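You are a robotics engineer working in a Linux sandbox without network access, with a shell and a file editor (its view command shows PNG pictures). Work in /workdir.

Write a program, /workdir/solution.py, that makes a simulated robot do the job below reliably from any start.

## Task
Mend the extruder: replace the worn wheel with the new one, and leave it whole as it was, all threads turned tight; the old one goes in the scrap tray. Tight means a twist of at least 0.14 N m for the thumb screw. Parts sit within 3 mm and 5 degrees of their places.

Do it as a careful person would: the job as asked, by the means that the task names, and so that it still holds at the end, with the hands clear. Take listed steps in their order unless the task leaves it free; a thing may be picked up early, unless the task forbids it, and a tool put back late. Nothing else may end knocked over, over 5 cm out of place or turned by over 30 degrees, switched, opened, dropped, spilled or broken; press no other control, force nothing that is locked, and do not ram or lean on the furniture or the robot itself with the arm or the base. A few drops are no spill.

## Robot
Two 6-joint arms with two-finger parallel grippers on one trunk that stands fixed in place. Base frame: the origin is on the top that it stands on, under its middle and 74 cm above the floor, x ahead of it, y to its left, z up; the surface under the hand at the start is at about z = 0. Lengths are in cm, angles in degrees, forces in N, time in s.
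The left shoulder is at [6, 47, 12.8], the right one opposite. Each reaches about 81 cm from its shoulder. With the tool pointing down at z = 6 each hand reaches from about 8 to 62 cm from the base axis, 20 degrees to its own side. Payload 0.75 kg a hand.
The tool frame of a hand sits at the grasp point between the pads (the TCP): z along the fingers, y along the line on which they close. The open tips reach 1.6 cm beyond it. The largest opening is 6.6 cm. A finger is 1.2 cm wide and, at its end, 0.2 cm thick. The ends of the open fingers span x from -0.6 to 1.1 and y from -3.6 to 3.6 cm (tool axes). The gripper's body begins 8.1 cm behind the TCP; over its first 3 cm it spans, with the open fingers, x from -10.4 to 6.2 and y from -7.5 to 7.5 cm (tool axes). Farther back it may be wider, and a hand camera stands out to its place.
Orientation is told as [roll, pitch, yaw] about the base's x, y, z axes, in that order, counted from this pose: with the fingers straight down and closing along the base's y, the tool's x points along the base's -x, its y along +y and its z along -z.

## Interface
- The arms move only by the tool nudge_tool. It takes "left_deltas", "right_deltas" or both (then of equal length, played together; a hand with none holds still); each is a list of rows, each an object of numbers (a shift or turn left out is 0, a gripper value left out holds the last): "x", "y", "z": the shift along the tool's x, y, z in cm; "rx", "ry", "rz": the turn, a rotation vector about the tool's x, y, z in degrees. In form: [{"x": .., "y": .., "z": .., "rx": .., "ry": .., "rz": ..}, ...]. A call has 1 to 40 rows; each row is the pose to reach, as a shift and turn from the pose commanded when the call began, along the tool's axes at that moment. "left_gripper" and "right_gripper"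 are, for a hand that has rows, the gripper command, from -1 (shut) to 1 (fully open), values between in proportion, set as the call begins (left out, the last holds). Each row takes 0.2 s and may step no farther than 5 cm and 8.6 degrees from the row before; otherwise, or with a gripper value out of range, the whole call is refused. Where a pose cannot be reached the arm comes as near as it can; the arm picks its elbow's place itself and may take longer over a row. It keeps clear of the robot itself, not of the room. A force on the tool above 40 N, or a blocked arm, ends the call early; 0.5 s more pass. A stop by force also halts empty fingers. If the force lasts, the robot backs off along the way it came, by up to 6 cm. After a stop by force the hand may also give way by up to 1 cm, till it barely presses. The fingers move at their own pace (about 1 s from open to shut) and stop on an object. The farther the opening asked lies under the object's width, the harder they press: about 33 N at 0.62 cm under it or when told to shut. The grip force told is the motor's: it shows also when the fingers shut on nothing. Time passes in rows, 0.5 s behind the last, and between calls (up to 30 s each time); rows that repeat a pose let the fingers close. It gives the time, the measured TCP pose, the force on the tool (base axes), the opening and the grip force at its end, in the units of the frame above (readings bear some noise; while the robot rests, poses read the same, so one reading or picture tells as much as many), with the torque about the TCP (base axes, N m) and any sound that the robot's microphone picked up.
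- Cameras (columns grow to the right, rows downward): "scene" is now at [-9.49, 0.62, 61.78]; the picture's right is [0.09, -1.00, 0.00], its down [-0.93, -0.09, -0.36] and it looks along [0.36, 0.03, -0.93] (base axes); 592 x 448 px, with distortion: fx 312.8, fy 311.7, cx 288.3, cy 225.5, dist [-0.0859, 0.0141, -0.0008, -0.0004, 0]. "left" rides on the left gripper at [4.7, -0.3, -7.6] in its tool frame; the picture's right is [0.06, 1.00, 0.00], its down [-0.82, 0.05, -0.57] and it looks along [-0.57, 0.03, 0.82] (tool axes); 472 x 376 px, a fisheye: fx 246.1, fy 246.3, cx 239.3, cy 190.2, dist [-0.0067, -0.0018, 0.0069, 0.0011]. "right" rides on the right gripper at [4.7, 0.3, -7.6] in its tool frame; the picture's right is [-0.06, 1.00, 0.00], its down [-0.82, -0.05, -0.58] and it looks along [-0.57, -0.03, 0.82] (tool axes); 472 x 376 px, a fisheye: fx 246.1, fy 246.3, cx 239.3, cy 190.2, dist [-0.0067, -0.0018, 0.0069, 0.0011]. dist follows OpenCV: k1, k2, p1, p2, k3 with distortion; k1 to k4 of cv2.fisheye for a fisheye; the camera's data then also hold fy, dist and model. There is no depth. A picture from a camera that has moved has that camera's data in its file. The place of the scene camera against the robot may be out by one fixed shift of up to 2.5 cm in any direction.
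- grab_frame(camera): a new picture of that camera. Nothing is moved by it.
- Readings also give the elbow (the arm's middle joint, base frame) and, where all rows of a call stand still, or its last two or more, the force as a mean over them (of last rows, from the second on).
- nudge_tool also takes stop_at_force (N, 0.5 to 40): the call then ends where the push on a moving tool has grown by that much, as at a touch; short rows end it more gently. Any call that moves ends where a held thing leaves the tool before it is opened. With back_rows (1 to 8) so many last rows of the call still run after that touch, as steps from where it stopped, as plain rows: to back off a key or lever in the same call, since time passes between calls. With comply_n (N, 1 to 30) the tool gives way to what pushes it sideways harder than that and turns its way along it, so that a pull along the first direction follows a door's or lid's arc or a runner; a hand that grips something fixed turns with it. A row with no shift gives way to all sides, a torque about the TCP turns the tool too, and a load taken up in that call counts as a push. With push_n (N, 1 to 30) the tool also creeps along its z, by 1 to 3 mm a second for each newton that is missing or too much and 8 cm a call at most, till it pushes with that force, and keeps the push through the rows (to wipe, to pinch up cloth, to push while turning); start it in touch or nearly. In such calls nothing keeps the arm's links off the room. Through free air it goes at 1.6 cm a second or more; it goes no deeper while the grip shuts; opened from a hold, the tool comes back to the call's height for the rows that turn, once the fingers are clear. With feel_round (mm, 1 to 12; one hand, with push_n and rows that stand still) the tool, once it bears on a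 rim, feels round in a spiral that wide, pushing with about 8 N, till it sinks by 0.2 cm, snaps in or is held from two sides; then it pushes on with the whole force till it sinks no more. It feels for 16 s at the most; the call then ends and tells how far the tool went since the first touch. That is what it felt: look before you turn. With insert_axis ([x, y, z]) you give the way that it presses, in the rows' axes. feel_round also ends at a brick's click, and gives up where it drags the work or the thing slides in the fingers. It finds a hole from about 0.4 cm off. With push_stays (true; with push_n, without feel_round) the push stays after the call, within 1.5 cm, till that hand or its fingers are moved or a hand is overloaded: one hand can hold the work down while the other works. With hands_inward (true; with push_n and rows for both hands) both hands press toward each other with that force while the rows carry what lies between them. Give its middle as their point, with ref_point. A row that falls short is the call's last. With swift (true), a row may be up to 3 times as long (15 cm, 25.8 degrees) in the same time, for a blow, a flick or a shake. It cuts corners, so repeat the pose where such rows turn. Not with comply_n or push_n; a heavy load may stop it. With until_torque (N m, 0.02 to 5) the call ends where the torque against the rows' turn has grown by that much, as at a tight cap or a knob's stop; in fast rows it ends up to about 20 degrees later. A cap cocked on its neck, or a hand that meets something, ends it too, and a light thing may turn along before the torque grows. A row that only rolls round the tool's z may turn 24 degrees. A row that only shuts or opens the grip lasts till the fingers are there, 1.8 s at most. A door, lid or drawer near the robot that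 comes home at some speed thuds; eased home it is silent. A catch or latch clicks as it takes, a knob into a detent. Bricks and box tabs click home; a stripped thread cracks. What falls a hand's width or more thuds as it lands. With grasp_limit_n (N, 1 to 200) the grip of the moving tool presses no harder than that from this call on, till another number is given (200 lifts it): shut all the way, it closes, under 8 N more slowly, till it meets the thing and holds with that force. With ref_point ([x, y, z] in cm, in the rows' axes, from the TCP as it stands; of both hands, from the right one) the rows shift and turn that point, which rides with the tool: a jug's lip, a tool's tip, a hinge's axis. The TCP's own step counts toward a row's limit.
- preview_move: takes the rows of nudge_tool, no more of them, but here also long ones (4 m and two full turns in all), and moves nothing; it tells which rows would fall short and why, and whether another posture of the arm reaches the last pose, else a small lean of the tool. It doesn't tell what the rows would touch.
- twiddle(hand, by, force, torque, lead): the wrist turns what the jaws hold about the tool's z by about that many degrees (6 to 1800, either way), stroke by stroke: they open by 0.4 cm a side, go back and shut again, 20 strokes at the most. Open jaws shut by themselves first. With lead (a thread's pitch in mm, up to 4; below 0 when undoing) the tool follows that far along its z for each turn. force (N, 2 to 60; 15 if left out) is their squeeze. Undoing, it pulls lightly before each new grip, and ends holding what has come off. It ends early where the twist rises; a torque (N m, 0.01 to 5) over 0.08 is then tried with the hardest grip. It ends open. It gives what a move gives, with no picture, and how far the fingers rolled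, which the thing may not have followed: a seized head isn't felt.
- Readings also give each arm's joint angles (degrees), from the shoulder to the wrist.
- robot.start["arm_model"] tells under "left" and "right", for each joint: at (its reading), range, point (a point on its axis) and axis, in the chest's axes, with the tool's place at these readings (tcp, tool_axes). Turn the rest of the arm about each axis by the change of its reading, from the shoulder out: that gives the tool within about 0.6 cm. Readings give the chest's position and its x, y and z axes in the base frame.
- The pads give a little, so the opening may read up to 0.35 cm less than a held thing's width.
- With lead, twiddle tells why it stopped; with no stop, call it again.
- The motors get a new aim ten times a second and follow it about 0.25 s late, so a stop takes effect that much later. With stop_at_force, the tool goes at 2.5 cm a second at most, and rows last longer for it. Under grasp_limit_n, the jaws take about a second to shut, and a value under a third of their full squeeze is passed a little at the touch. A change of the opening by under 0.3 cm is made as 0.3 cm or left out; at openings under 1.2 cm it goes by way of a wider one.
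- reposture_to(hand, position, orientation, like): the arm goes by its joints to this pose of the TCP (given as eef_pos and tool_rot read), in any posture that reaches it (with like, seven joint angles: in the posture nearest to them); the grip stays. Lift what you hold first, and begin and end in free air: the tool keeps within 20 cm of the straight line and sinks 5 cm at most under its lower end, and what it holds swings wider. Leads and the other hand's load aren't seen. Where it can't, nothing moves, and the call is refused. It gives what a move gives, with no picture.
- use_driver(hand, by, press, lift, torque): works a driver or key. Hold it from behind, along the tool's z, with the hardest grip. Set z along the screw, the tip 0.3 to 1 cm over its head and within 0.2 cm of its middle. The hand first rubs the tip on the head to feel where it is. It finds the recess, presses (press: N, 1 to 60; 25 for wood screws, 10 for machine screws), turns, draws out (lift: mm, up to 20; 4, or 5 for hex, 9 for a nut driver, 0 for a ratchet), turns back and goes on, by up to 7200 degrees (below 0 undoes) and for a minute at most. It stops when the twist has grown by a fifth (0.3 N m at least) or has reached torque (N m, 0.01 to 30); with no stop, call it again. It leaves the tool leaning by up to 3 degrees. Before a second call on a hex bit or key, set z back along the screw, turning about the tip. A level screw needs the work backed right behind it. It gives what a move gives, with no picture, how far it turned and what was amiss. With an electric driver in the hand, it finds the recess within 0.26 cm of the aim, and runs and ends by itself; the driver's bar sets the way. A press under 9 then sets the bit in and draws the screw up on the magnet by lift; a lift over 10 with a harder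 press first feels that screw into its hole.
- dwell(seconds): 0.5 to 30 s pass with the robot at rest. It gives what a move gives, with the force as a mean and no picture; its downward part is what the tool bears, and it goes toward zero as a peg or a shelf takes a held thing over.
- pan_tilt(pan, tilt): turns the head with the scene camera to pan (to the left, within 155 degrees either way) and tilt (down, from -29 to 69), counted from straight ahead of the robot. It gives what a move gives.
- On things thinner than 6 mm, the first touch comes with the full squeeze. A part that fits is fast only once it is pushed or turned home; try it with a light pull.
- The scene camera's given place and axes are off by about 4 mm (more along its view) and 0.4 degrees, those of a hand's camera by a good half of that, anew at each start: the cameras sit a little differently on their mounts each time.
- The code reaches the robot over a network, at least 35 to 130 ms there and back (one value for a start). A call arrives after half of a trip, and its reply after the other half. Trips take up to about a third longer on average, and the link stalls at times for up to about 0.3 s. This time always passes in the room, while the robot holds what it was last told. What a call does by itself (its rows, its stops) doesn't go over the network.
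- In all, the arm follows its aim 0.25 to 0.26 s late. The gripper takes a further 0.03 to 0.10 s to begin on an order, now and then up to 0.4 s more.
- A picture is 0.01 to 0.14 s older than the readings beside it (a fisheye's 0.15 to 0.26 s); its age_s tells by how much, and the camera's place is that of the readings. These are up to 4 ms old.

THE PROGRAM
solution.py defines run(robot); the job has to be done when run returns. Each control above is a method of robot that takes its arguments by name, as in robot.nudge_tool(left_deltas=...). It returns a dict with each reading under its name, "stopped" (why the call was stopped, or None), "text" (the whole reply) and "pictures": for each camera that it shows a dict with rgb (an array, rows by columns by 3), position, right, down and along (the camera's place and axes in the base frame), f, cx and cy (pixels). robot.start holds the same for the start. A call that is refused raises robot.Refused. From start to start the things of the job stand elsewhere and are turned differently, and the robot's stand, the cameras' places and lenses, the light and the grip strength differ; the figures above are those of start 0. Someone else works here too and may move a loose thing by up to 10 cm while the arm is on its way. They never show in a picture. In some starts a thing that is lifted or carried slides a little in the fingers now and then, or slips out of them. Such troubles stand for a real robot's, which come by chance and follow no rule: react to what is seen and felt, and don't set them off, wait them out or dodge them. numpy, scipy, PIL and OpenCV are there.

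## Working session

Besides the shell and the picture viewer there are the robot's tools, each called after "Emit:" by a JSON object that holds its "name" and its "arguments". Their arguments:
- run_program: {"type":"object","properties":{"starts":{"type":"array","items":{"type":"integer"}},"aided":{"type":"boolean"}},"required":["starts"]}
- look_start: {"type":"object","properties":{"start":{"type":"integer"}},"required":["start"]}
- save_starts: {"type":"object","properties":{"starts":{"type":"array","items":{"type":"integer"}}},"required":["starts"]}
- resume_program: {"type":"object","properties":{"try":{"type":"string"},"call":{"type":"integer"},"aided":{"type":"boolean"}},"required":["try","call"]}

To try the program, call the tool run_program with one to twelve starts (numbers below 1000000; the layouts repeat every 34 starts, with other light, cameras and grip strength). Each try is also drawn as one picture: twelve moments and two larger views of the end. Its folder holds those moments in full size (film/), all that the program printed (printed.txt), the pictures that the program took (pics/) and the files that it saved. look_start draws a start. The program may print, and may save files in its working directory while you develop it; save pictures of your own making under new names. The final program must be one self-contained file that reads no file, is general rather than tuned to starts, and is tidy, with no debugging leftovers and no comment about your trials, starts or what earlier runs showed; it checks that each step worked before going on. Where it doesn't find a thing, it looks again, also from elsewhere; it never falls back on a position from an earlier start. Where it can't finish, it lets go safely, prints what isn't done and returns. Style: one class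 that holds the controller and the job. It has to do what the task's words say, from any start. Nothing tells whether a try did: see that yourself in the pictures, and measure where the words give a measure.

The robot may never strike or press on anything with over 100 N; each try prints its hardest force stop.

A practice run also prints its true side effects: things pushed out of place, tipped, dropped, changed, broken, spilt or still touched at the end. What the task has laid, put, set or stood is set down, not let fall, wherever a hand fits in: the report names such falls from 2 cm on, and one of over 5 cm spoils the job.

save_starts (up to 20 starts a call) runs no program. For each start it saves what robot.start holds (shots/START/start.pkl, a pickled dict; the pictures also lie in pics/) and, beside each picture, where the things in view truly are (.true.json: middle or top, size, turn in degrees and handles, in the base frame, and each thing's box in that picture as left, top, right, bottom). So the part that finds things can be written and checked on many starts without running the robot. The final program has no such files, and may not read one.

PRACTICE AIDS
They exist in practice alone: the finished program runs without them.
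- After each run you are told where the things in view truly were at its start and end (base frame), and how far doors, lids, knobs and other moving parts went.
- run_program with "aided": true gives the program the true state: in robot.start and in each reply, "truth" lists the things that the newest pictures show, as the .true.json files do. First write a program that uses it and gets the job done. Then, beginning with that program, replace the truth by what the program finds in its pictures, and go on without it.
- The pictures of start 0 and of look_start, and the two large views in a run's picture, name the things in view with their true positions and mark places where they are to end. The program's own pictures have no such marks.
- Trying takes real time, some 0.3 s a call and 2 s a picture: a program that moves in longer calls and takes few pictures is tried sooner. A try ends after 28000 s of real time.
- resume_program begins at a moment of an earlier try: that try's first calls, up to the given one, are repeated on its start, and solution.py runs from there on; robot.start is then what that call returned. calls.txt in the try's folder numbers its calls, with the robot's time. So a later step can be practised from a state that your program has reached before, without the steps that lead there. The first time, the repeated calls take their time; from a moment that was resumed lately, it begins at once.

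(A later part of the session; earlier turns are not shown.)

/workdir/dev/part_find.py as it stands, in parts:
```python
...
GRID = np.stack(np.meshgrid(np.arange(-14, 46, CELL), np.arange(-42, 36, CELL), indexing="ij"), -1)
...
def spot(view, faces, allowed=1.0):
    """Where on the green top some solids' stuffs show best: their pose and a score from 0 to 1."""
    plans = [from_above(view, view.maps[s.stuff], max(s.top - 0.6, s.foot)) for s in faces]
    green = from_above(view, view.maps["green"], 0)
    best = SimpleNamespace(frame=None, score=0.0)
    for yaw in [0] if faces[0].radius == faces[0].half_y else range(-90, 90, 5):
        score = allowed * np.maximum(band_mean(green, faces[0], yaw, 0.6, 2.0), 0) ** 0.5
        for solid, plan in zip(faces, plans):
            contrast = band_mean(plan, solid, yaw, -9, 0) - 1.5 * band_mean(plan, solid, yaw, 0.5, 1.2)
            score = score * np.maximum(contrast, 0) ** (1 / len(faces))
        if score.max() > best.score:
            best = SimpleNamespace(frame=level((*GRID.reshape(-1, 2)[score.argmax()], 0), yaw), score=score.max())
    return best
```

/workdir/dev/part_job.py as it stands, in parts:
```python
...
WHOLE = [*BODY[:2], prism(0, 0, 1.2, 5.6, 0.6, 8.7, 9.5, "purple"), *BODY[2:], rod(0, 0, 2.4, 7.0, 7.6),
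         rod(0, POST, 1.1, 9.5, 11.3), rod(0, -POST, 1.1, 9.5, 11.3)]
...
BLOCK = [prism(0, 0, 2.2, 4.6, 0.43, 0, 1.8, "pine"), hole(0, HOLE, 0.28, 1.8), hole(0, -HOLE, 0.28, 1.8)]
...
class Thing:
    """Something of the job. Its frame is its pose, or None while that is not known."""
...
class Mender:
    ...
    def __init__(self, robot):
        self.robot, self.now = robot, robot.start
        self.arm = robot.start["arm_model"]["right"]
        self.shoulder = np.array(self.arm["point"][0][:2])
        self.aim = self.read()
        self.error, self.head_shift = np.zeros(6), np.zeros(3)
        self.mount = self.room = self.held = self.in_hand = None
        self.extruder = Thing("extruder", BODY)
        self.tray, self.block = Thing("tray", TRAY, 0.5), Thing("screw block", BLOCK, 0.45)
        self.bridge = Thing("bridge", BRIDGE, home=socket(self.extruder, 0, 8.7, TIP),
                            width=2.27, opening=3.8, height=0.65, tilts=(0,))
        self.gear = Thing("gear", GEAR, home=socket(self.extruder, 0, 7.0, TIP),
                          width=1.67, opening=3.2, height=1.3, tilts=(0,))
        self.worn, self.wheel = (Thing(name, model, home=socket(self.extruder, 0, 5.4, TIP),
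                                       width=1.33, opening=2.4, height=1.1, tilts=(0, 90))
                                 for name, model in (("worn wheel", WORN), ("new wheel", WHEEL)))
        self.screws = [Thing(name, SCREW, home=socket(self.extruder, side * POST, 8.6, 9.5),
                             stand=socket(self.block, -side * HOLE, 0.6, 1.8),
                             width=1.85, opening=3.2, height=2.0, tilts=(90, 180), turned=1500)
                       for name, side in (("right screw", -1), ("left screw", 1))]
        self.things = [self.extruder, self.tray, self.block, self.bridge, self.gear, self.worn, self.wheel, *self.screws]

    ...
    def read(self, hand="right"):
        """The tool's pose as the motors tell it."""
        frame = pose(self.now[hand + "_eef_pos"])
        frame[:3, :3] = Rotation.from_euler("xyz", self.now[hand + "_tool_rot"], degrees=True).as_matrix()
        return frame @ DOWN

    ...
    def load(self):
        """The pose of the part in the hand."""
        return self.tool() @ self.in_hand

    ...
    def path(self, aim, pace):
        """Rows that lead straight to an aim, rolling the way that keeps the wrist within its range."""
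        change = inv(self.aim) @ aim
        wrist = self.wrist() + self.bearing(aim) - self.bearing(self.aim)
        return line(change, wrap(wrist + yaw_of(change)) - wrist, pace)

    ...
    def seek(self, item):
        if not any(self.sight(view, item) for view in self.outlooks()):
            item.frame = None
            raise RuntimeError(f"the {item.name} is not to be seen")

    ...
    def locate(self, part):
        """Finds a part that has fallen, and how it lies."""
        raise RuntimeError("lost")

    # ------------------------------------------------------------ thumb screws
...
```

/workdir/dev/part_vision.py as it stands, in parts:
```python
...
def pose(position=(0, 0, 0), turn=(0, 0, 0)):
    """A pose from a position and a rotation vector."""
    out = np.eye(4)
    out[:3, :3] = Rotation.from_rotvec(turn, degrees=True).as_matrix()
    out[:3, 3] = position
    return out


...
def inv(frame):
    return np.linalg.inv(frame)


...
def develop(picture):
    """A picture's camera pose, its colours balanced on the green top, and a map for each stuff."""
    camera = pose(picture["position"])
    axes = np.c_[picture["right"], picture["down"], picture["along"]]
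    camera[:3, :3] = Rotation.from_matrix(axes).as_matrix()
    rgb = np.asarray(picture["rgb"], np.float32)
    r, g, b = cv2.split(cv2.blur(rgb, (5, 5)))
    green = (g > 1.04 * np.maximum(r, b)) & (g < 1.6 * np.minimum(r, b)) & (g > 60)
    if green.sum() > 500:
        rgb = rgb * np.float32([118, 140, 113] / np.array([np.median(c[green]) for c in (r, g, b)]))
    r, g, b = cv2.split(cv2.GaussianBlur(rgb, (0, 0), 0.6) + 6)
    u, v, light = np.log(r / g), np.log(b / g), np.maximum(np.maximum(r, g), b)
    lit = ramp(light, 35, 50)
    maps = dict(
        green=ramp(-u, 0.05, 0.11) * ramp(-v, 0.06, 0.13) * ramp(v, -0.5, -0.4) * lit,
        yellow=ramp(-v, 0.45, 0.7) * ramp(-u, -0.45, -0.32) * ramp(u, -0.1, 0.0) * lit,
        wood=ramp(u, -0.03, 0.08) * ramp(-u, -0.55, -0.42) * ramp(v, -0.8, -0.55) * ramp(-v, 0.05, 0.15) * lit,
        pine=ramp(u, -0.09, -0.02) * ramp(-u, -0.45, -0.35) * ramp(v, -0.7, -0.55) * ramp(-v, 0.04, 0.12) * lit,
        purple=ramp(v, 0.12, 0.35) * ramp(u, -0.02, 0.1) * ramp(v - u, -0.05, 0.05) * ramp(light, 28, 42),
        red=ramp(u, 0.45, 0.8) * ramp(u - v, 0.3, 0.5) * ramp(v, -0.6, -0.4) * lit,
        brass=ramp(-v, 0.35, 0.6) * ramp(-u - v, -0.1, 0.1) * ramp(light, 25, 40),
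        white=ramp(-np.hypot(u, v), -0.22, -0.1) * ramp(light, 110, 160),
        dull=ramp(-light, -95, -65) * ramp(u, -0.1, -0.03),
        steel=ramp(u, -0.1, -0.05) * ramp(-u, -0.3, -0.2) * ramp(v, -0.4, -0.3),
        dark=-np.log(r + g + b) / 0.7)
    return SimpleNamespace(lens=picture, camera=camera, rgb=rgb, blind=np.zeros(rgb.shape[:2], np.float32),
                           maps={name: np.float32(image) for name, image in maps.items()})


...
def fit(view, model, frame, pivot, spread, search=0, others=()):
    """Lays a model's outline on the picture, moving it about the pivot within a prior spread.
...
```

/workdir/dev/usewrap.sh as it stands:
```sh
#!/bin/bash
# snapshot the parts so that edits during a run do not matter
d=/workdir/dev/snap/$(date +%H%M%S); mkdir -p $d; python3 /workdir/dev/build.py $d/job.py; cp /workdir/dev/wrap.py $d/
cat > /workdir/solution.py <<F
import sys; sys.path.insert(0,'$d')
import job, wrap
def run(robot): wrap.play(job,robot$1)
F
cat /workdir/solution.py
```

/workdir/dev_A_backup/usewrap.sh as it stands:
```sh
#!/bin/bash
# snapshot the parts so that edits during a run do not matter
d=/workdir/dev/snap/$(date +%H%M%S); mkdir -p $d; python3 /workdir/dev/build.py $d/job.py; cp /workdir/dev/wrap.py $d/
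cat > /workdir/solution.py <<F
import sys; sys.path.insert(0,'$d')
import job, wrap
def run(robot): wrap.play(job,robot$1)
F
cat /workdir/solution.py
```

View /tmp/m.png

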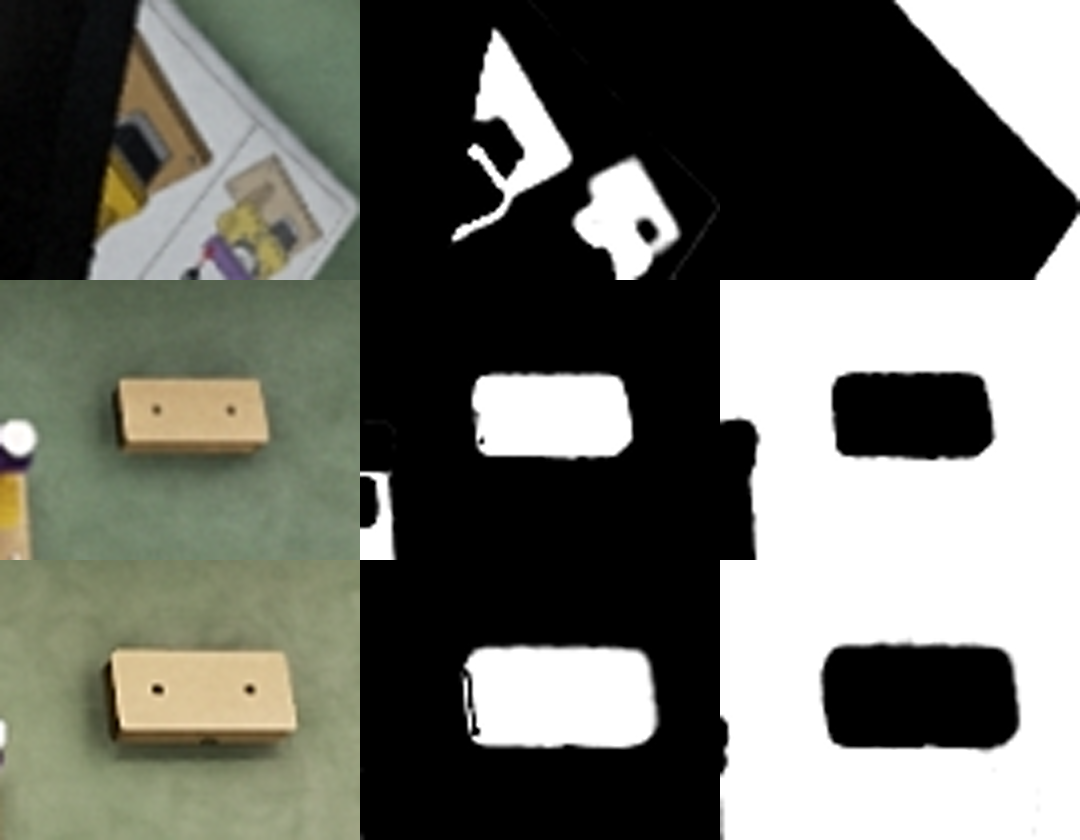

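```bash
cd /workdir; sed -i 's/pine=ramp(u, -0.09, -0.02)/pine=ramp(u, -0.05, 0.02)/' dev/part_vision.py; sed -i 's/band_mean(plan, solid, yaw, 0.5, 1.2)/band_mean(plan, solid, yaw, rim, rim + 0.7)/; s/^            contrast = band_mean/            rim = 0.5 + 0.06 * solid.half_y\n            contrast = band_mean/' dev/part_find.py; cat > /tmp/a.py <<'E'
import sys,json,glob,os; sys.path.insert(0,'/workdir/dev')
from dbg import *
from part_job import *
for run in sorted(os.listdir('runs')):
    if run[:3] not in('029','032','033'): continue
    fs=sorted(glob.glob(f'runs/{run}/pics/*_scene.png'))[1:2]
    for f in fs:
        d=json.load(open(f[:-3]+'json')); 
        if 'rgb' not in d: d['rgb']=cv2.imread(f)[:,:,::-1]
        v=develop(d)
        e=spot(v,WHOLE[:3]); st=inv(v.camera)@e.frame; E=v.camera@fit(v,WHOLE,st,st,(1,1,1,0,0,4),6).frame
        v.camera=pose(np.array([12,-6,0])-E[:3,3])@v.camera
        f=spot(v,BLOCK[:1]); g=spot(v,BLOCK[:1],np.linalg.norm(GRID-(18,-24),axis=2)>7)
        print(run[9:],'E%.2f B%.2f/%.2f(%.1f)'%(e.score,f.score,g.score,np.linalg.norm(f.frame[:2,3]-(18,-24))),end='; ')
E
python3 /tmp/a.py
```

```text
17 E0.37 B0.88/0.35(0.6); 18 E0.44 B0.91/0.35(0.4); 19 E0.42 B0.89/0.41(0.4); 20 E0.44 B0.90/0.35(0.4); 21 E0.43 B0.87/0.44(0.4); 22 E0.46 B0.89/0.35(0.4); 23 E0.43 B0.90/0.37(0.4); 24 E0.42 B0.88/0.37(0.3); 25 E0.47 B0.90/0.38(0.4); 26 E0.44 B0.87/0.34(0.4); 27 E0.39 B0.89/0.40(0.4); 28 E0.43 B0.90/0.36(0.4); 1 E0.34 B0.89/0.39(0.4); 22 E0.46 B0.87/0.36(0.4); 24 E0.43 B0.89/0.36(0.4); 33 E0.42 B0.87/0.44(0.2); 10 E0.42 B0.80/0.36(0.4); 13 E0.44 B0.85/0.42(0.4); 16 E0.42 B0.70/0.33(0.6); 17 E0.38 B0.88/0.37(0.6); 19 E0.42 B0.89/0.41(0.4); 2 E0.42 B0.88/0.41(0.2); 21 E0.43 B0.86/0.44(0.4); 26 E0.45 B0.86/0.36(0.4); 4 E0.44 B0.90/0.34(0.6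); 5 E0.44 B0.85/0.36(0.4); 8 E0.45 B0.89/0.38(0.6); 9 E0.44 B0.87/0.42(0.4); 
```

```bash
cd /workdir; python3 - <<'E'
p='dev/part_job.py'; t=open(p).read()
t=t.replace('Thing("screw block", BLOCK, 0.45)','Thing("screw block", BLOCK, 0.5)')
t=t.replace('''        raise RuntimeError("lost")
''','''        part.socket = None
        self.seek(part)
        part.lost = False
''')
open(p,'w').write(t)
E
dev/usewrap.sh
```

```text
import sys; sys.path.insert(0,'/workdir/dev/snap/153905')
import job, wrap
def run(robot): wrap.play(job,robot)
```

Emit:
{"name": "run_program", "arguments": {"starts": [3,6,27,10,16,33,9,26], "aided": true}}

```text
start 3: the program ran to its end; ended at 779 s after 642 calls; force stops 0; side effects: none; picture: runs/034_start3/film.png
truly, at the start (base frame, cm): new wheel middle [12.0, -16.5, 0.8], turned -86.0 degrees; reduction gear middle [12.0, -6.0, 7.8], turned -90.0 degrees; extruder bridge middle [12.0, -6.0, 9.1], turned -90.0 degrees; thumb screw middle [12.0, -1.4, 9.6], turned -90.0 degrees; thumb screw middle [12.0, -10.6, 9.6], turned -90.0 degrees; scrap top [12.0, 14.0, 0.4], turned -90.0 degrees; leaflet middle [42.1, -32.0, 13.3], turned 90.0 degrees; screw block middle [18.0, -24.0, 0.9], turned -90.0 degrees; leaflet middle [32.3, 21.8, 13.3], turned -85.0 degrees; thumb nut middle [64.0, -34.5, 0.7], turned 90.0 degrees; thick ball bearing middle [66.5, -18.5, 0.4], turned 90.0 degrees
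truly, at the end (base frame, cm): reduction gear middle [12.0, -6.0, 7.8], turned -90.0 degrees; extruder bridge middle [12.0, -6.0, 9.1], turned -90.0 degrees; thumb screw middle [12.0, -1.4, 9.6], turned -7.0 degrees; thumb screw middle [12.0, -10.6, 9.6], turned -6.0 degrees; worn wheel middle [12.1, 12.7, 1.2], turned -89.0 degrees; scrap top [12.0, 14.2, 0.4], turned -90.0 degrees; leaflet middle [32.3, 21.8, 13.3], turned -85.0 degrees; leaflet middle [42.1, -32.0, 13.3], turned 90.0 degrees; screw block middle [18.5, -23.5, 0.9], turned -91.0 degrees
The extruder is mended.

start 6: the program ran to its end; ended at 914 s after 728 calls; force stops 1, the hardest at 61 N; side effects: none; picture: runs/034_start6/film.png
truly, at the start (base frame, cm): new wheel middle [20.8, -8.6, 0.8], turned -151.0 degrees; reduction gear middle [12.0, -6.0, 7.8], turned -90.0 degrees; extruder bridge middle [12.0, -6.0, 9.1], turned -90.0 degrees; thumb screw middle [12.0, -1.4, 9.6], turned -90.0 degrees; thumb screw middle [12.0, -10.6, 9.6], turned -90.0 degrees; scrap top [12.0, 14.0, 0.4], turned -90.0 degrees; leaflet middle [42.1, -32.0, 13.3], turned 90.0 degrees; leaflet middle [35.8, 25.7, 13.3], turned -98.0 degrees; screw block middle [18.0, -24.0, 0.9], turned -90.0 degrees; scrap tray middle [12.0, 14.0, 1.3], turned -90.0 degrees; belt pulley middle [60.0, 9.0, 0.8], turned 90.0 degrees
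truly, at the end (base frame, cm): new wheel middle [12.0, -6.0, 6.2], turned -77.0 degrees; reduction gear middle [12.0, -6.0, 7.8], turned -127.0 degrees; extruder bridge middle [12.0, -6.0, 9.1], turned -91.0 degrees; thumb screw middle [12.0, -1.4, 9.6], turned -9.0 degrees; thumb screw middle [12.0, -10.6, 9.6], turned 34.0 degrees; worn wheel middle [11.8, 12.4, 1.2], turned -90.0 degrees; scrap top [11.9, 13.8, 0.4], turned -90.0 degrees; leaflet middle [42.1, -32.0, 13.3], turned 90.0 degrees; screw block middle [18.1, -23.9, 0.9], turned -90.0 degrees; leaflet middle [35.8, 25.7, 13.3], turned -98.0 degrees
tighten the right screw: stopped in row 10 (right hand): the force on the tool passed its limit at 61 N (the readings are from after the stop); the commanded pose is now the measured one
The extruder is mended.

start 27: the program ran to its end; ended at 535 s after 611 calls; force stops 0; side effects: none; picture: runs/034_start27/film.png
truly, at the start (base frame, cm): new wheel middle [8.1, 5.2, 0.8], turned -44.0 degrees; reduction gear middle [12.0, -6.0, 7.8], turned -90.0 degrees; extruder bridge middle [12.0, -6.0, 9.1], turned -90.0 degrees; thumb screw middle [12.0, -1.4, 9.6], turned -90.0 degrees; thumb screw middle [12.0, -10.6, 9.6], turned -90.0 degrees; scrap top [12.0, 14.0, 0.4], turned -90.0 degrees; leaflet middle [38.6, 25.0, 13.3], turned -99.0 degrees; leaflet middle [42.1, -32.0, 13.3], turned 90.0 degrees; screw block middle [18.0, -24.0, 0.9], turned -90.0 degrees; scrap tray middle [12.0, 14.0, 1.3], turned -90.0 degrees
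truly, at the end (base frame, cm): reduction gear middle [12.0, -6.0, 7.8], turned -90.0 degrees; extruder bridge middle [12.0, -6.0, 9.1], turned -91.0 degrees; thumb screw middle [12.0, -1.4, 9.9], turned 27.0 degrees; thumb screw middle [12.0, -10.6, 9.9], turned 23.0 degrees; worn wheel middle [11.9, 12.8, 1.2], turned -89.0 degrees; scrap top [12.0, 14.0, 0.4], turned -90.0 degrees; screw block middle [18.6, -24.0, 0.9], turned -91.0 degrees; leaflet middle [43.8, -32.4, 13.3], turned 86.0 degrees; leaflet middle [38.6, 25.0, 13.3], turned -99.0 degrees
take out the left screw: the fingers missed the head of the left screw
fit the left screw: the left screw does not stay in place
fit the left screw: the hand has no way there
fit the left screw: the hand has no way there
fit the left screw: the hand has no way there
Not done: fit the left screw, tighten the right screw, tighten the left screw

start 10: the program ran to its end; ended at 809 s after 676 calls; force stops 0; side effects: none; picture: runs/034_start10/film.png
truly, at the start (base frame, cm): new wheel middle [23.3, -10.0, 0.8], turned -116.0 degrees; reduction gear middle [12.0, -6.0, 7.8], turned -90.0 degrees; extruder bridge middle [12.0, -6.0, 9.1], turned -90.0 degrees; thumb screw middle [12.0, -1.4, 9.6], turned -90.0 degrees; thumb screw middle [12.0, -10.6, 9.6], turned -90.0 degrees; scrap top [12.0, 14.0, 0.4], turned -90.0 degrees; leaflet middle [42.1, -32.0, 13.3], turned 90.0 degrees; leaflet middle [40.9, 22.5, 13.3], turned -95.0 degrees; scrap tray middle [12.0, 14.0, 1.3], turned -90.0 degrees; thumb nut middle [64.0, -34.5, 0.7], turned 90.0 degrees; thumb nut middle [64.0, -29.5, 0.7], turned 90.0 degrees; thumb nut middle [64.0, -24.5, 0.7], turned 90.0 degrees; screw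 block middle [18.0, -24.0, 0.9], turned -90.0 degrees; ring roller middle [69.5, -34.0, 0.7], turned 90.0 degrees; ring roller middle [69.5, -29.5, 0.7], turned 90.0 degrees; ring roller middle [69.5, -25.0, 0.7], turned 90.0 degrees
truly, at the end (base frame, cm): new wheel middle [12.0, -6.0, 6.2], turned -117.0 degrees; reduction gear middle [12.0, -6.0, 7.8], turned -91.0 degrees; extruder bridge middle [12.0, -6.0, 9.1], turned -90.0 degrees; thumb screw middle [12.0, -1.4, 9.6], turned -58.0 degrees; thumb screw middle [12.0, -10.6, 9.6], turned -42.0 degrees; worn wheel middle [11.8, 12.3, 1.2], turned -91.0 degrees; scrap top [11.9, 13.5, 0.4], turned -90.0 degrees; leaflet middle [42.1, -32.0, 13.3], turned 90.0 degrees; screw block middle [18.5, -23.8, 0.9], turned -89.0 degrees; leaflet middle [40.9, 22.5, 13.3], turned -95.0 degrees
The extruder is mended.

start 16: the program ran to its end; ended at 806 s after 696 calls; force stops 0; side effects: none; picture: runs/034_start16/film.png
truly, at the start (base frame, cm): new wheel middle [28.3, -1.4, 0.8], turned -118.0 degrees; reduction gear middle [12.0, -6.0, 7.8], turned -90.0 degrees; extruder bridge middle [12.0, -6.0, 9.1], turned -90.0 degrees; thumb screw middle [12.0, -1.4, 9.6], turned -90.0 degrees; thumb screw middle [12.0, -10.6, 9.6], turned -90.0 degrees; scrap top [12.0, 14.0, 0.4], turned -90.0 degrees; leaflet middle [42.1, -32.0, 13.3], turned 90.0 degrees; leaflet middle [35.4, 23.7, 13.3], turned -80.0 degrees; screw block middle [18.0, -24.0, 0.9], turned -90.0 degrees; scrap tray middle [12.0, 14.0, 1.3], turned -90.0 degrees; thumb nut middle [64.0, -24.5, 0.7], turned 90.0 degrees; thick ball bearing middle [66.5, -18.5, 0.4], turned 90.0 degrees; ring roller middle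 [69.5, -29.5, 0.7], turned 90.0 degrees; ring roller middle [69.5, -34.0, 0.7], turned 90.0 degrees
truly, at the end (base frame, cm): new wheel middle [12.0, -6.0, 6.2], turned 137.0 degrees; reduction gear middle [12.0, -6.0, 7.8], turned -89.0 degrees; extruder bridge middle [12.0, -6.0, 9.1], turned -91.0 degrees; thumb screw middle [12.0, -1.4, 9.6], turned -11.0 degrees; thumb screw middle [12.0, -10.6, 9.6], turned -7.0 degrees; worn wheel middle [11.6, 12.2, 1.2], turned -89.0 degrees; scrap top [11.8, 13.5, 0.4], turned -90.0 degrees; leaflet middle [42.1, -32.0, 13.3], turned 90.0 degrees; screw block middle [17.6, -23.9, 0.9], turned -92.0 degrees; leaflet middle [35.4, 23.7, 13.3], turned -80.0 degrees
The extruder is mended.

start 33: the program ran to its end; ended at 610 s after 564 calls; force stops 5, the hardest at 47 N; side effects: none; picture: runs/034_start33/film.png
truly, at the start (base frame, cm): new wheel middle [2.6, -13.5, 0.8], turned -96.0 degrees; reduction gear middle [12.0, -6.0, 7.8], turned -90.0 degrees; extruder bridge middle [12.0, -6.0, 9.1], turned -90.0 degrees; thumb screw middle [12.0, -1.4, 9.6], turned -90.0 degrees; thumb screw middle [12.0, -10.6, 9.6], turned -90.0 degrees; scrap top [12.0, 14.0, 0.4], turned -90.0 degrees; leaflet middle [42.1, -32.0, 13.3], turned 90.0 degrees; screw block middle [18.0, -24.0, 0.9], turned -90.0 degrees; leaflet middle [28.6, 11.7, 13.3], turned -91.0 degrees; thumb nut middle [64.0, -34.5, 0.7], turned 90.0 degrees; thumb nut middle [64.0, -29.5, 0.7], turned 90.0 degrees
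truly, at the end (base frame, cm): new wheel middle [12.0, -6.0, 6.2], turned 10.0 degrees; reduction gear middle [20.1, -34.8, 0.8], turned -90.0 degrees; extruder bridge middle [5.1, -22.3, 0.4], turned -89.0 degrees; thumb screw middle [17.8, -26.6, 1.9], turned -99.0 degrees; thumb screw middle [17.9, -21.9, 1.9], turned 27.0 degrees; worn wheel middle [12.4, 12.6, 1.2], turned -135.0 degrees; scrap top [12.0, 14.0, 0.4], turned -90.0 degrees; leaflet middle [42.1, -32.0, 13.3], turned 90.0 degrees; screw block middle [17.9, -24.3, 0.9], turned -91.0 degrees; leaflet middle [28.6, 11.7, 13.3], turned -91.0 degrees
take out the left screw: stopped in row 4 (right hand): the force on the tool passed its limit at 45 N (the readings are from after the stop); the commanded pose is now the measured one
fit the gear: stopped in row 2 (right hand): the force on the tool passed its limit at 40 N (the readings are from after the stop); the commanded pose is now the measured one
fit the gear: stopped in row 2 (right hand): the force on the tool passed its limit at 47 N (the readings are from after the stop); the commanded pose is now the measured one
fit the gear: stopped in row 2 (right hand): the force on the tool passed its limit at 43 N (the readings are from after the stop); the commanded pose is now the measured one
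fit the gear: stopped in row 2 (right hand): the force on the tool passed its limit at 40 N (the readings are from after the stop); the commanded pose is now the measured one
Not done: fit the gear, fit the bridge, fit the right screw, fit the left screw, tighten the right screw, tighten the left screw

start 9: the program ran to its end; ended at 690 s after 610 calls; force stops 0; side effects: none; picture: runs/034_start9/film.png
truly, at the start (base frame, cm): new wheel middle [-0.2, -11.3, 0.8], turned -153.0 degrees; reduction gear middle [12.0, -6.0, 7.8], turned -90.0 degrees; extruder bridge middle [12.0, -6.0, 9.1], turned -90.0 degrees; thumb screw middle [12.0, -1.4, 9.6], turned -90.0 degrees; thumb screw middle [12.0, -10.6, 9.6], turned -90.0 degrees; scrap top [12.0, 14.0, 0.4], turned -90.0 degrees; leaflet middle [42.1, -32.0, 13.3], turned 90.0 degrees; screw block middle [18.0, -24.0, 0.9], turned -90.0 degrees; leaflet middle [31.7, 24.0, 13.3], turned -88.0 degrees; thumb nut middle [64.0, -29.5, 0.7], turned 90.0 degrees; thumb nut middle [64.0, -34.5, 0.7], turned 90.0 degrees
truly, at the end (base frame, cm): reduction gear middle [12.0, -6.0, 7.8], turned -102.0 degrees; extruder bridge middle [12.0, -6.0, 9.1], turned -91.0 degrees; thumb screw middle [12.0, -1.4, 9.9], turned 30.0 degrees; thumb screw middle [13.5, -25.1, 1.3], turned 102.0 degrees; worn wheel middle [12.4, 15.0, 1.2], turned -90.0 degrees; scrap top [12.2, 14.2, 0.4], turned -90.0 degrees; leaflet middle [31.7, 24.0, 13.3], turned -88.0 degrees; screw block middle [18.4, -23.8, 0.9], turned -91.0 degrees; leaflet middle [42.1, -32.0, 13.3], turned 90.0 degrees
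fit the right screw: the right screw does not go down to its seat
tighten the right screw: the fingers missed the head of the right screw
tighten the right screw: the fingers missed the right screw
tighten the right screw: the fingers missed the right screw
tighten the right screw: the fingers missed the right screw
Not done: tighten the right screw, tighten the left screw

start 26: the program ran to its end; ended at 849 s after 710 calls; force stops 3, the hardest at 57 N; side effects: none; picture: runs/034_start26/film.png
truly, at the start (base frame, cm): new wheel middle [24.3, 0.2, 0.8], turned 161.0 degrees; reduction gear middle [12.0, -6.0, 7.8], turned -90.0 degrees; extruder bridge middle [12.0, -6.0, 9.1], turned -90.0 degrees; thumb screw middle [12.0, -1.4, 9.6], turned -90.0 degrees; thumb screw middle [12.0, -10.6, 9.6], turned -90.0 degrees; scrap top [12.0, 14.0, 0.4], turned -90.0 degrees; leaflet middle [42.1, -32.0, 13.3], turned 90.0 degrees; leaflet middle [36.7, 26.3, 13.3], turned -83.0 degrees; screw block middle [18.0, -24.0, 0.9], turned -90.0 degrees; scrap tray middle [12.0, 14.0, 1.3], turned -90.0 degrees; thumb nut middle [64.0, -29.5, 0.7], turned 90.0 degrees; thick ball bearing middle [66.5, -18.5, 0.4], turned 90.0 degrees
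truly, at the end (base frame, cm): new wheel middle [12.0, -6.0, 6.2], turned 161.0 degrees; reduction gear middle [12.0, -6.0, 7.8], turned -78.0 degrees; extruder bridge middle [12.0, -6.0, 9.1], turned -91.0 degrees; thumb screw middle [12.0, -1.4, 9.6], turned -91.0 degrees; thumb screw middle [12.0, -10.6, 9.6], turned -33.0 degrees; worn wheel middle [11.9, 13.0, 1.2], turned -88.0 degrees; scrap top [12.0, 14.2, 0.4], turned -90.0 degrees; leaflet middle [42.1, -32.0, 13.3], turned 90.0 degrees; screw block middle [17.7, -24.0, 0.9], turned -91.0 degrees; leaflet middle [36.7, 26.3, 13.3], turned -83.0 degrees
take out the left screw: stopped in row 15 (right hand): the force on the tool passed its limit at 48 N (the readings are from after the stop); the commanded pose is now the measured one
tighten the right screw: stopped in row 9 (right hand): the force on the tool passed its limit at 57 N (the readings are from after the stop); the commanded pose is now the measured one
tighten the left screw: stopped in row 8 (right hand): the force on the tool passed its limit at 47 N (the readings are from after the stop); the commanded pose is now the measured one
The extruder is mended.
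```

```bash
cd /workdir; for s in 6 26 33 27; do echo "--- $s"; grep -n -B7 -A1 TROUBLE runs/034_start$s/detail.txt | cut -c1-260 | head -42; done
```

```text
--- 6
251- 477   609 orient extruder [ 0.1  -4.58 15.44] err [ 1.84  0.1  -0.41 -0.87  1.17 -1.59] fit 0.98 247
252- 480   612 orient extruder [ 0.01 -4.68 11.95] err [ 1.92  0.18 -0.48 -0.93  1.24 -1.55] fit 0.98 209
253- 498   633 stroke True 320 [ 0.05 -4.52 11.75] T [0.03, 0.03, 0.01, 0.0, 0.0, -0.03, 0.04, 0.03, -0.03, 0.03, 0.03] F [1, 0, 1, 2, 1, 2, 1, 1, 1, 2, 2] w 1.84
254- 512   652 stroke True 640 [-0.05 -4.61 11.37] T [0.02, -0.03, -0.03, 0.03, 0.05, 0.03, 0.03, 0.03, 0.01, 0.01, 0.03] F [1, 0, 2, 1, 0, 2, 2, 2, 3, 3, 4] w 1.85
255- 526   670 stroke True 960 [-0.02 -4.46 11.31] T [-0.01, -0.02, 0.04, 0.07, 0.04, 0.04, 0.06, 0.03, 0.03, 0.05, 0.01] F [6, 6, 10, 9, 10, 9, 8, 8, 5, 2, 4] w 1.83
256- 540   688 stroke True 1280 [-0.02 -4.63 11.15] T [-0.07, 0.04, 0.05, 0.04, 0.06, 0.03, 0.01, 0.04, -0.02, 0.06, 0.01] F [3, 1, 1, 1, 0, 1, 1, 1, 2, 5, 3] w 1.84
257- 541   691 TEXT ['stops so far: 1, the hardest at 61 N', 'stopped in row 10 (right hand): the force on the tool passed its limit at 61 N (the readings are from after the stop); the commanded pose is now the measured one']
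258: 541   691 TROUBLE stopped in row 10 (right hand): the force on the tool passed its limit at 61 N (the readings are from after the stop); the commanded pose is now the measured one
259- 542   692 TEXT ['stops so far: 1, the hardest at 61 N']
--- 26
27- 100   149   step [  6.34 -15.9    0.49] miss [-0.19 -0.04 -0.28] F [-0.6 -5.4 20. ]
28- 100   149 press -> 0.49 floor 0.30
29- 101   151 let go right screw [  6.09 -15.92   0.6 ]
30- 101   151 ===== take out the left screw
31- 104   155 orient extruder [ 0.34  4.59 16.65] err [ 0.86  0.4  -0.68  1.17 -0.29 -1.24] fit 0.96 148
32- 107   157 orient extruder [-0.06  4.69 11.97] err [ 0.85  0.73 -1.3   1.2   0.17 -1.29] fit 0.98 127
33- 132   205 TEXT ['stops so far: 1, the hardest at 48 N', 'stopped in row 15 (right hand): the force on the tool passed its limit at 48 N (the readings are from after the stop); the commanded pose is now the measured one']
34: 132   205 TROUBLE stopped in row 15 (right hand): the force on the tool passed its limit at 48 N (the readings are from after the stop); the commanded pose is now the measured one
35- 133   206 TEXT ['stops so far: 1, the hardest at 48 N']
--
557- 513   626 TEXT ['stops so far: 1, the hardest at 48 N']
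558- 514   627 TEXT ['stops so far: 1, the hardest at 48 N']
559- 515   628 TEXT ['stops so far: 1, the hardest at 48 N']
560- 516   629 TEXT ['stops so far: 1, the hardest at 48 N']
561- 517   630 TEXT ['stops so far: 1, the hardest at 48 N']
562- 517   630 stroke True 640 [ 0.01 -4.65 11.19] T [0.01, 0.02, 0.01, 0.03, 0.02, 0.02, 0.0, -0.01, 0.06, 0.08, 0.11] F [1, 0, 2, 3, 2, 3, 2, 0, 0, 1, 2] w 1.86
563- 518   632 TEXT ['stops so far: 2, the hardest at 57 N', 'stopped in row 9 (right hand): the force on the tool passed its limit at 57 N (the readings are from after the stop); the commanded pose is now the measured one']
564: 518   632 TROUBLE stopped in row 9 (right hand): the force on the tool passed its limit at 57 N (the readings are from after the stop); the commanded pose is now the measured one
565- 519   634 TEXT ['stops so far: 2, the hardest at 57 N']
--
647- 596   718 TEXT ['stops so far: 2, the hardest at 57 N']
648- 597   718 orient extruder [ 0.25  4.54 16.55] err [ 0.85  0.41 -0.73  1.22 -0.27 -1.27] fit 0.98 147
649- 598   719 TEXT ['stops so far: 2, the hardest at 57 N']
650- 599   720 TEXT ['stops so far: 2, the hardest at 57 N']
651- 600   720 orient extruder [ 0.04  4.61 11.84] err [ 0.83  0.53 -0.98  1.23 -0.13 -1.37] fit 1.00 126
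652- 601   721 TEXT ['stops so far: 2, the hardest at 57 N']
653- 602   724 TEXT ['stops so far: 3, the hardest at 57 N', 'stopped in row 8 (right hand): the force on the tool passed its limit at 47 N (the readings are from after the stop); the commanded pose is now the measured one']
654: 602   724 TROUBLE stopped in row 8 (right hand): the force on the tool passed its limit at 47 N (the readings are from after the stop); the commanded pose is now the measured one
655- 603   725 TEXT ['stops so far: 3, the hardest at 57 N']
--- 33
46- 133   173   step [  6.3  -15.49   0.45] miss [-0.25 -0.19 -0.25] F [ 2.5 -2.3 15.2]
47- 133   173 press -> 0.45 floor 0.30
48- 134   174 let go right screw [  5.99 -15.79   0.6 ]
49- 134   174 ===== take out the left screw
50- 137   178 orient extruder [ 1.14  4.73 16.62] err [ 0.5   0.83 -2.41  3.82  2.65 -0.59] fit 0.77 97
51- 140   180 orient extruder [-0.09  4.13 11.87] err [ 0.43 -0.25 -0.98  3.97  2.09 -0.47] fit 0.98 127
52- 157   211 TEXT ['stops so far: 1, the hardest at 45 N', 'stopped in row 4 (right hand): the force on the tool passed its limit at 45 N (the readings are from after the stop); the commanded pose is now the measured one']
53: 157   211 TROUBLE stopped in row 4 (right hand): the force on the tool passed its limit at 45 N (the readings are from after the stop); the commanded pose is now the measured one
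54- 158   212 TEXT ['stops so far: 1, the hardest at 45 N']
--
459- 511   552 TEXT ['stops so far: 1, the hardest at 45 N']
460- 512   553 TEXT ['stops so far: 1, the hardest at 45 N']
461- 513   553 refine gear [  9.59 -28.14   0.  ] -0.0 0.32 27 in hand [ 0.24 -0.07  4.54] was [0.27 0.09 4.54] TRUE [  8.3 -28.7   0. ] -92.0 0
462- 514   555 TEXT ['stops so far: 1, the hardest at 45 N']
463- 515   556 TEXT ['stops so far: 1, the hardest at 45 N']
464- 516   556 TEXT ['stops so far: 1, the hardest at 45 N']
465- 517   558 TEXT ['stops so far: 2, the hardest at 45 N', 'stopped in row 2 (right hand): the force on the tool passed its limit at 40 N (the readings are from after the stop); the commanded pose is now the measured one']
466: 517   558 TROUBLE stopped in row 2 (right hand): the force on the tool passed its limit at 40 N (the readings are from after the stop); the commanded pose is now the measured one
467- 518   559 TEXT ['stops so far: 2, the hardest at 45 N']
--
475- 526   569 TEXT ['stops so far: 2, the hardest at 45 N']
476- 527   570 TEXT ['stops so far: 2, the hardest at 45 N']
477- 528   571 TEXT ['stops so far: 2, the hardest at 45 N']
478- 529   571 refine gear [  9.35 -28.17   0.  ] 15.0 0.29 25 in hand [ 0.46 -0.1   4.63] was [ 0.39 -0.09  4.63] TRUE [  8.2 -28.7   0. ] -91.0 0
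479- 530   573 TEXT ['stops so far: 2, the hardest at 45 N']
480- 531   574 TEXT ['stops so far: 2, the hardest at 45 N']
481- 532   575 TEXT ['stops so far: 3, the hardest at 47 N', 'stopped in row 2 (right hand): the force on the tool passed its limit at 47 N (the readings are from after the stop); the commanded pose is now the measured one']
482: 532   575 TROUBLE stopped in row 2 (right hand): the force on the tool passed its limit at 47 N (the readings are from after the stop); the commanded pose is now the measured one
483- 533   576 TEXT ['stops so far: 3, the hardest at 47 N']
--
492- 542   588 TEXT ['stops so far: 3, the hardest at 47 N']
493- 543   588 refine gear [  9.42 -28.16   0.  ] -0.0 0.32 28 in hand [0.45 0.03 4.85] was [0.46 0.13 4.85] TRUE [  8.2 -28.7   0. ] -91.0 0
494- 544   589 TEXT ['stops so far: 3, the hardest at 47 N']
495- 545   590 TEXT ['stops so far: 3, the hardest at 47 N']
496- 546   591 TEXT ['stops so far: 3, the hardest at 47 N']
497- 547   592 TEXT ['stops so far: 3, the hardest at 47 N']
498- 548   593 TEXT ['stops so far: 4, the hardest at 47 N', 'stopped in row 2 (right hand): the force on the tool passed its limit at 43 N (the readings are from after the stop); the commanded pose is now the measured one']
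499: 548   593 TROUBLE stopped in row 2 (right hand): the force on the tool passed its limit at 43 N (the readings are from after the stop); the commanded pose is now the measured one
500- 549   595 TEXT ['stops so far: 4, the hardest at 47 N']
--
507- 556   601 TEXT ['stops so far: 4, the hardest at 47 N']
508- 557   601 refine gear [  9.42 -28.14   0.  ] -0.0 0.31 27 in hand [0.47 0.06 4.88] was [0.48 0.2  4.88] TRUE [  8.2 -28.7   0. ] -91.0 0
--- 27
27-  96   143   step [  6.12 -15.78   0.61] miss [-0.05 -0.05 -0.04] F [-0.6  1.1  1.4]
28-  97   144   step [  6.18 -15.71   0.49] miss [-0.1  -0.1  -0.18] F [-0.2 -1.9 16.9]
29-  97   144 press -> 0.49 floor 0.30
30-  98   145 let go right screw [  6.04 -16.01   0.6 ]
31-  98   145 ===== take out the left screw
32- 101   149 orient extruder [ 0.03  5.02 16.69] err [ 1.17 -0.07 -0.13 -3.42 -1.57 -1.23] fit 0.95 124
33- 104   151 orient extruder [-0.07  4.85 11.96] err [ 1.27  0.11 -0.83 -3.43 -0.97 -1.11] fit 1.00 120
34: 114   163 TROUBLE the fingers missed the head of the left screw
35- 116   164 sight left screw 0.43 [28.79  0.26  0.  ] TRUE [  6.5 -15.7   0.6] 21.0 0
--
200- 407   489 sight left screw 0.56 [15.96 11.02  0.  ] TRUE [0.  4.6 8.6] 27.0 0
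201- 408   489 choose [28.2   5.    3.14] yaw 75 axis [ 0.07  0.25 -0.97] cost 8.0 crowd 1.5 strain 0.4 120 options 0.1 s
202- 412   496 sight left screw 0.48 [-7.24 10.35  0.  ] TRUE [0.  4.6 8.6] 27.0 0
203- 415   496 choose [5.7 4.8 2.8] yaw 30 axis [-0.43 -0.25 -0.87] cost 17.0 crowd 0.8 strain 6.4 120 options 0.1 s
204- 419   503 sight left screw 0.47 [ -8.12 -28.86   0.  ] TRUE [ 0.  -4.6  8.6] 23.0 0
205- 420   503 choose [  4.   -33.99   2.8 ] yaw 90 axis [-0.   -0.5  -0.87] cost 15.0 crowd 0.5 strain 0.0 120 options 0.0 s
206- 424   510 sight left screw 0.48 [-3.99 -7.44  0.  ] TRUE [ 0.  -4.6  8.6] 23.0 0
207: 424   510 TROUBLE the left screw does not stay in place
208- 425   510 choose [  8.2  -13.4    3.14] yaw 75 axis [ 0.07  0.25 -0.97] cost 8.0 crowd 0.5 strain 0.0 120 options 0.2 s
209- 429   516 sight left screw 0.46 [-2.33 40.96  0.  ] TRUE [0.  4.6 8.6] 27.0 0
210: 489   516 TROUBLE the hand has no way there
211: 549   516 TROUBLE the hand has no way there
212: 609   516 TROUBLE the hand has no way there
213- 609   516 ===== take the hand away
```

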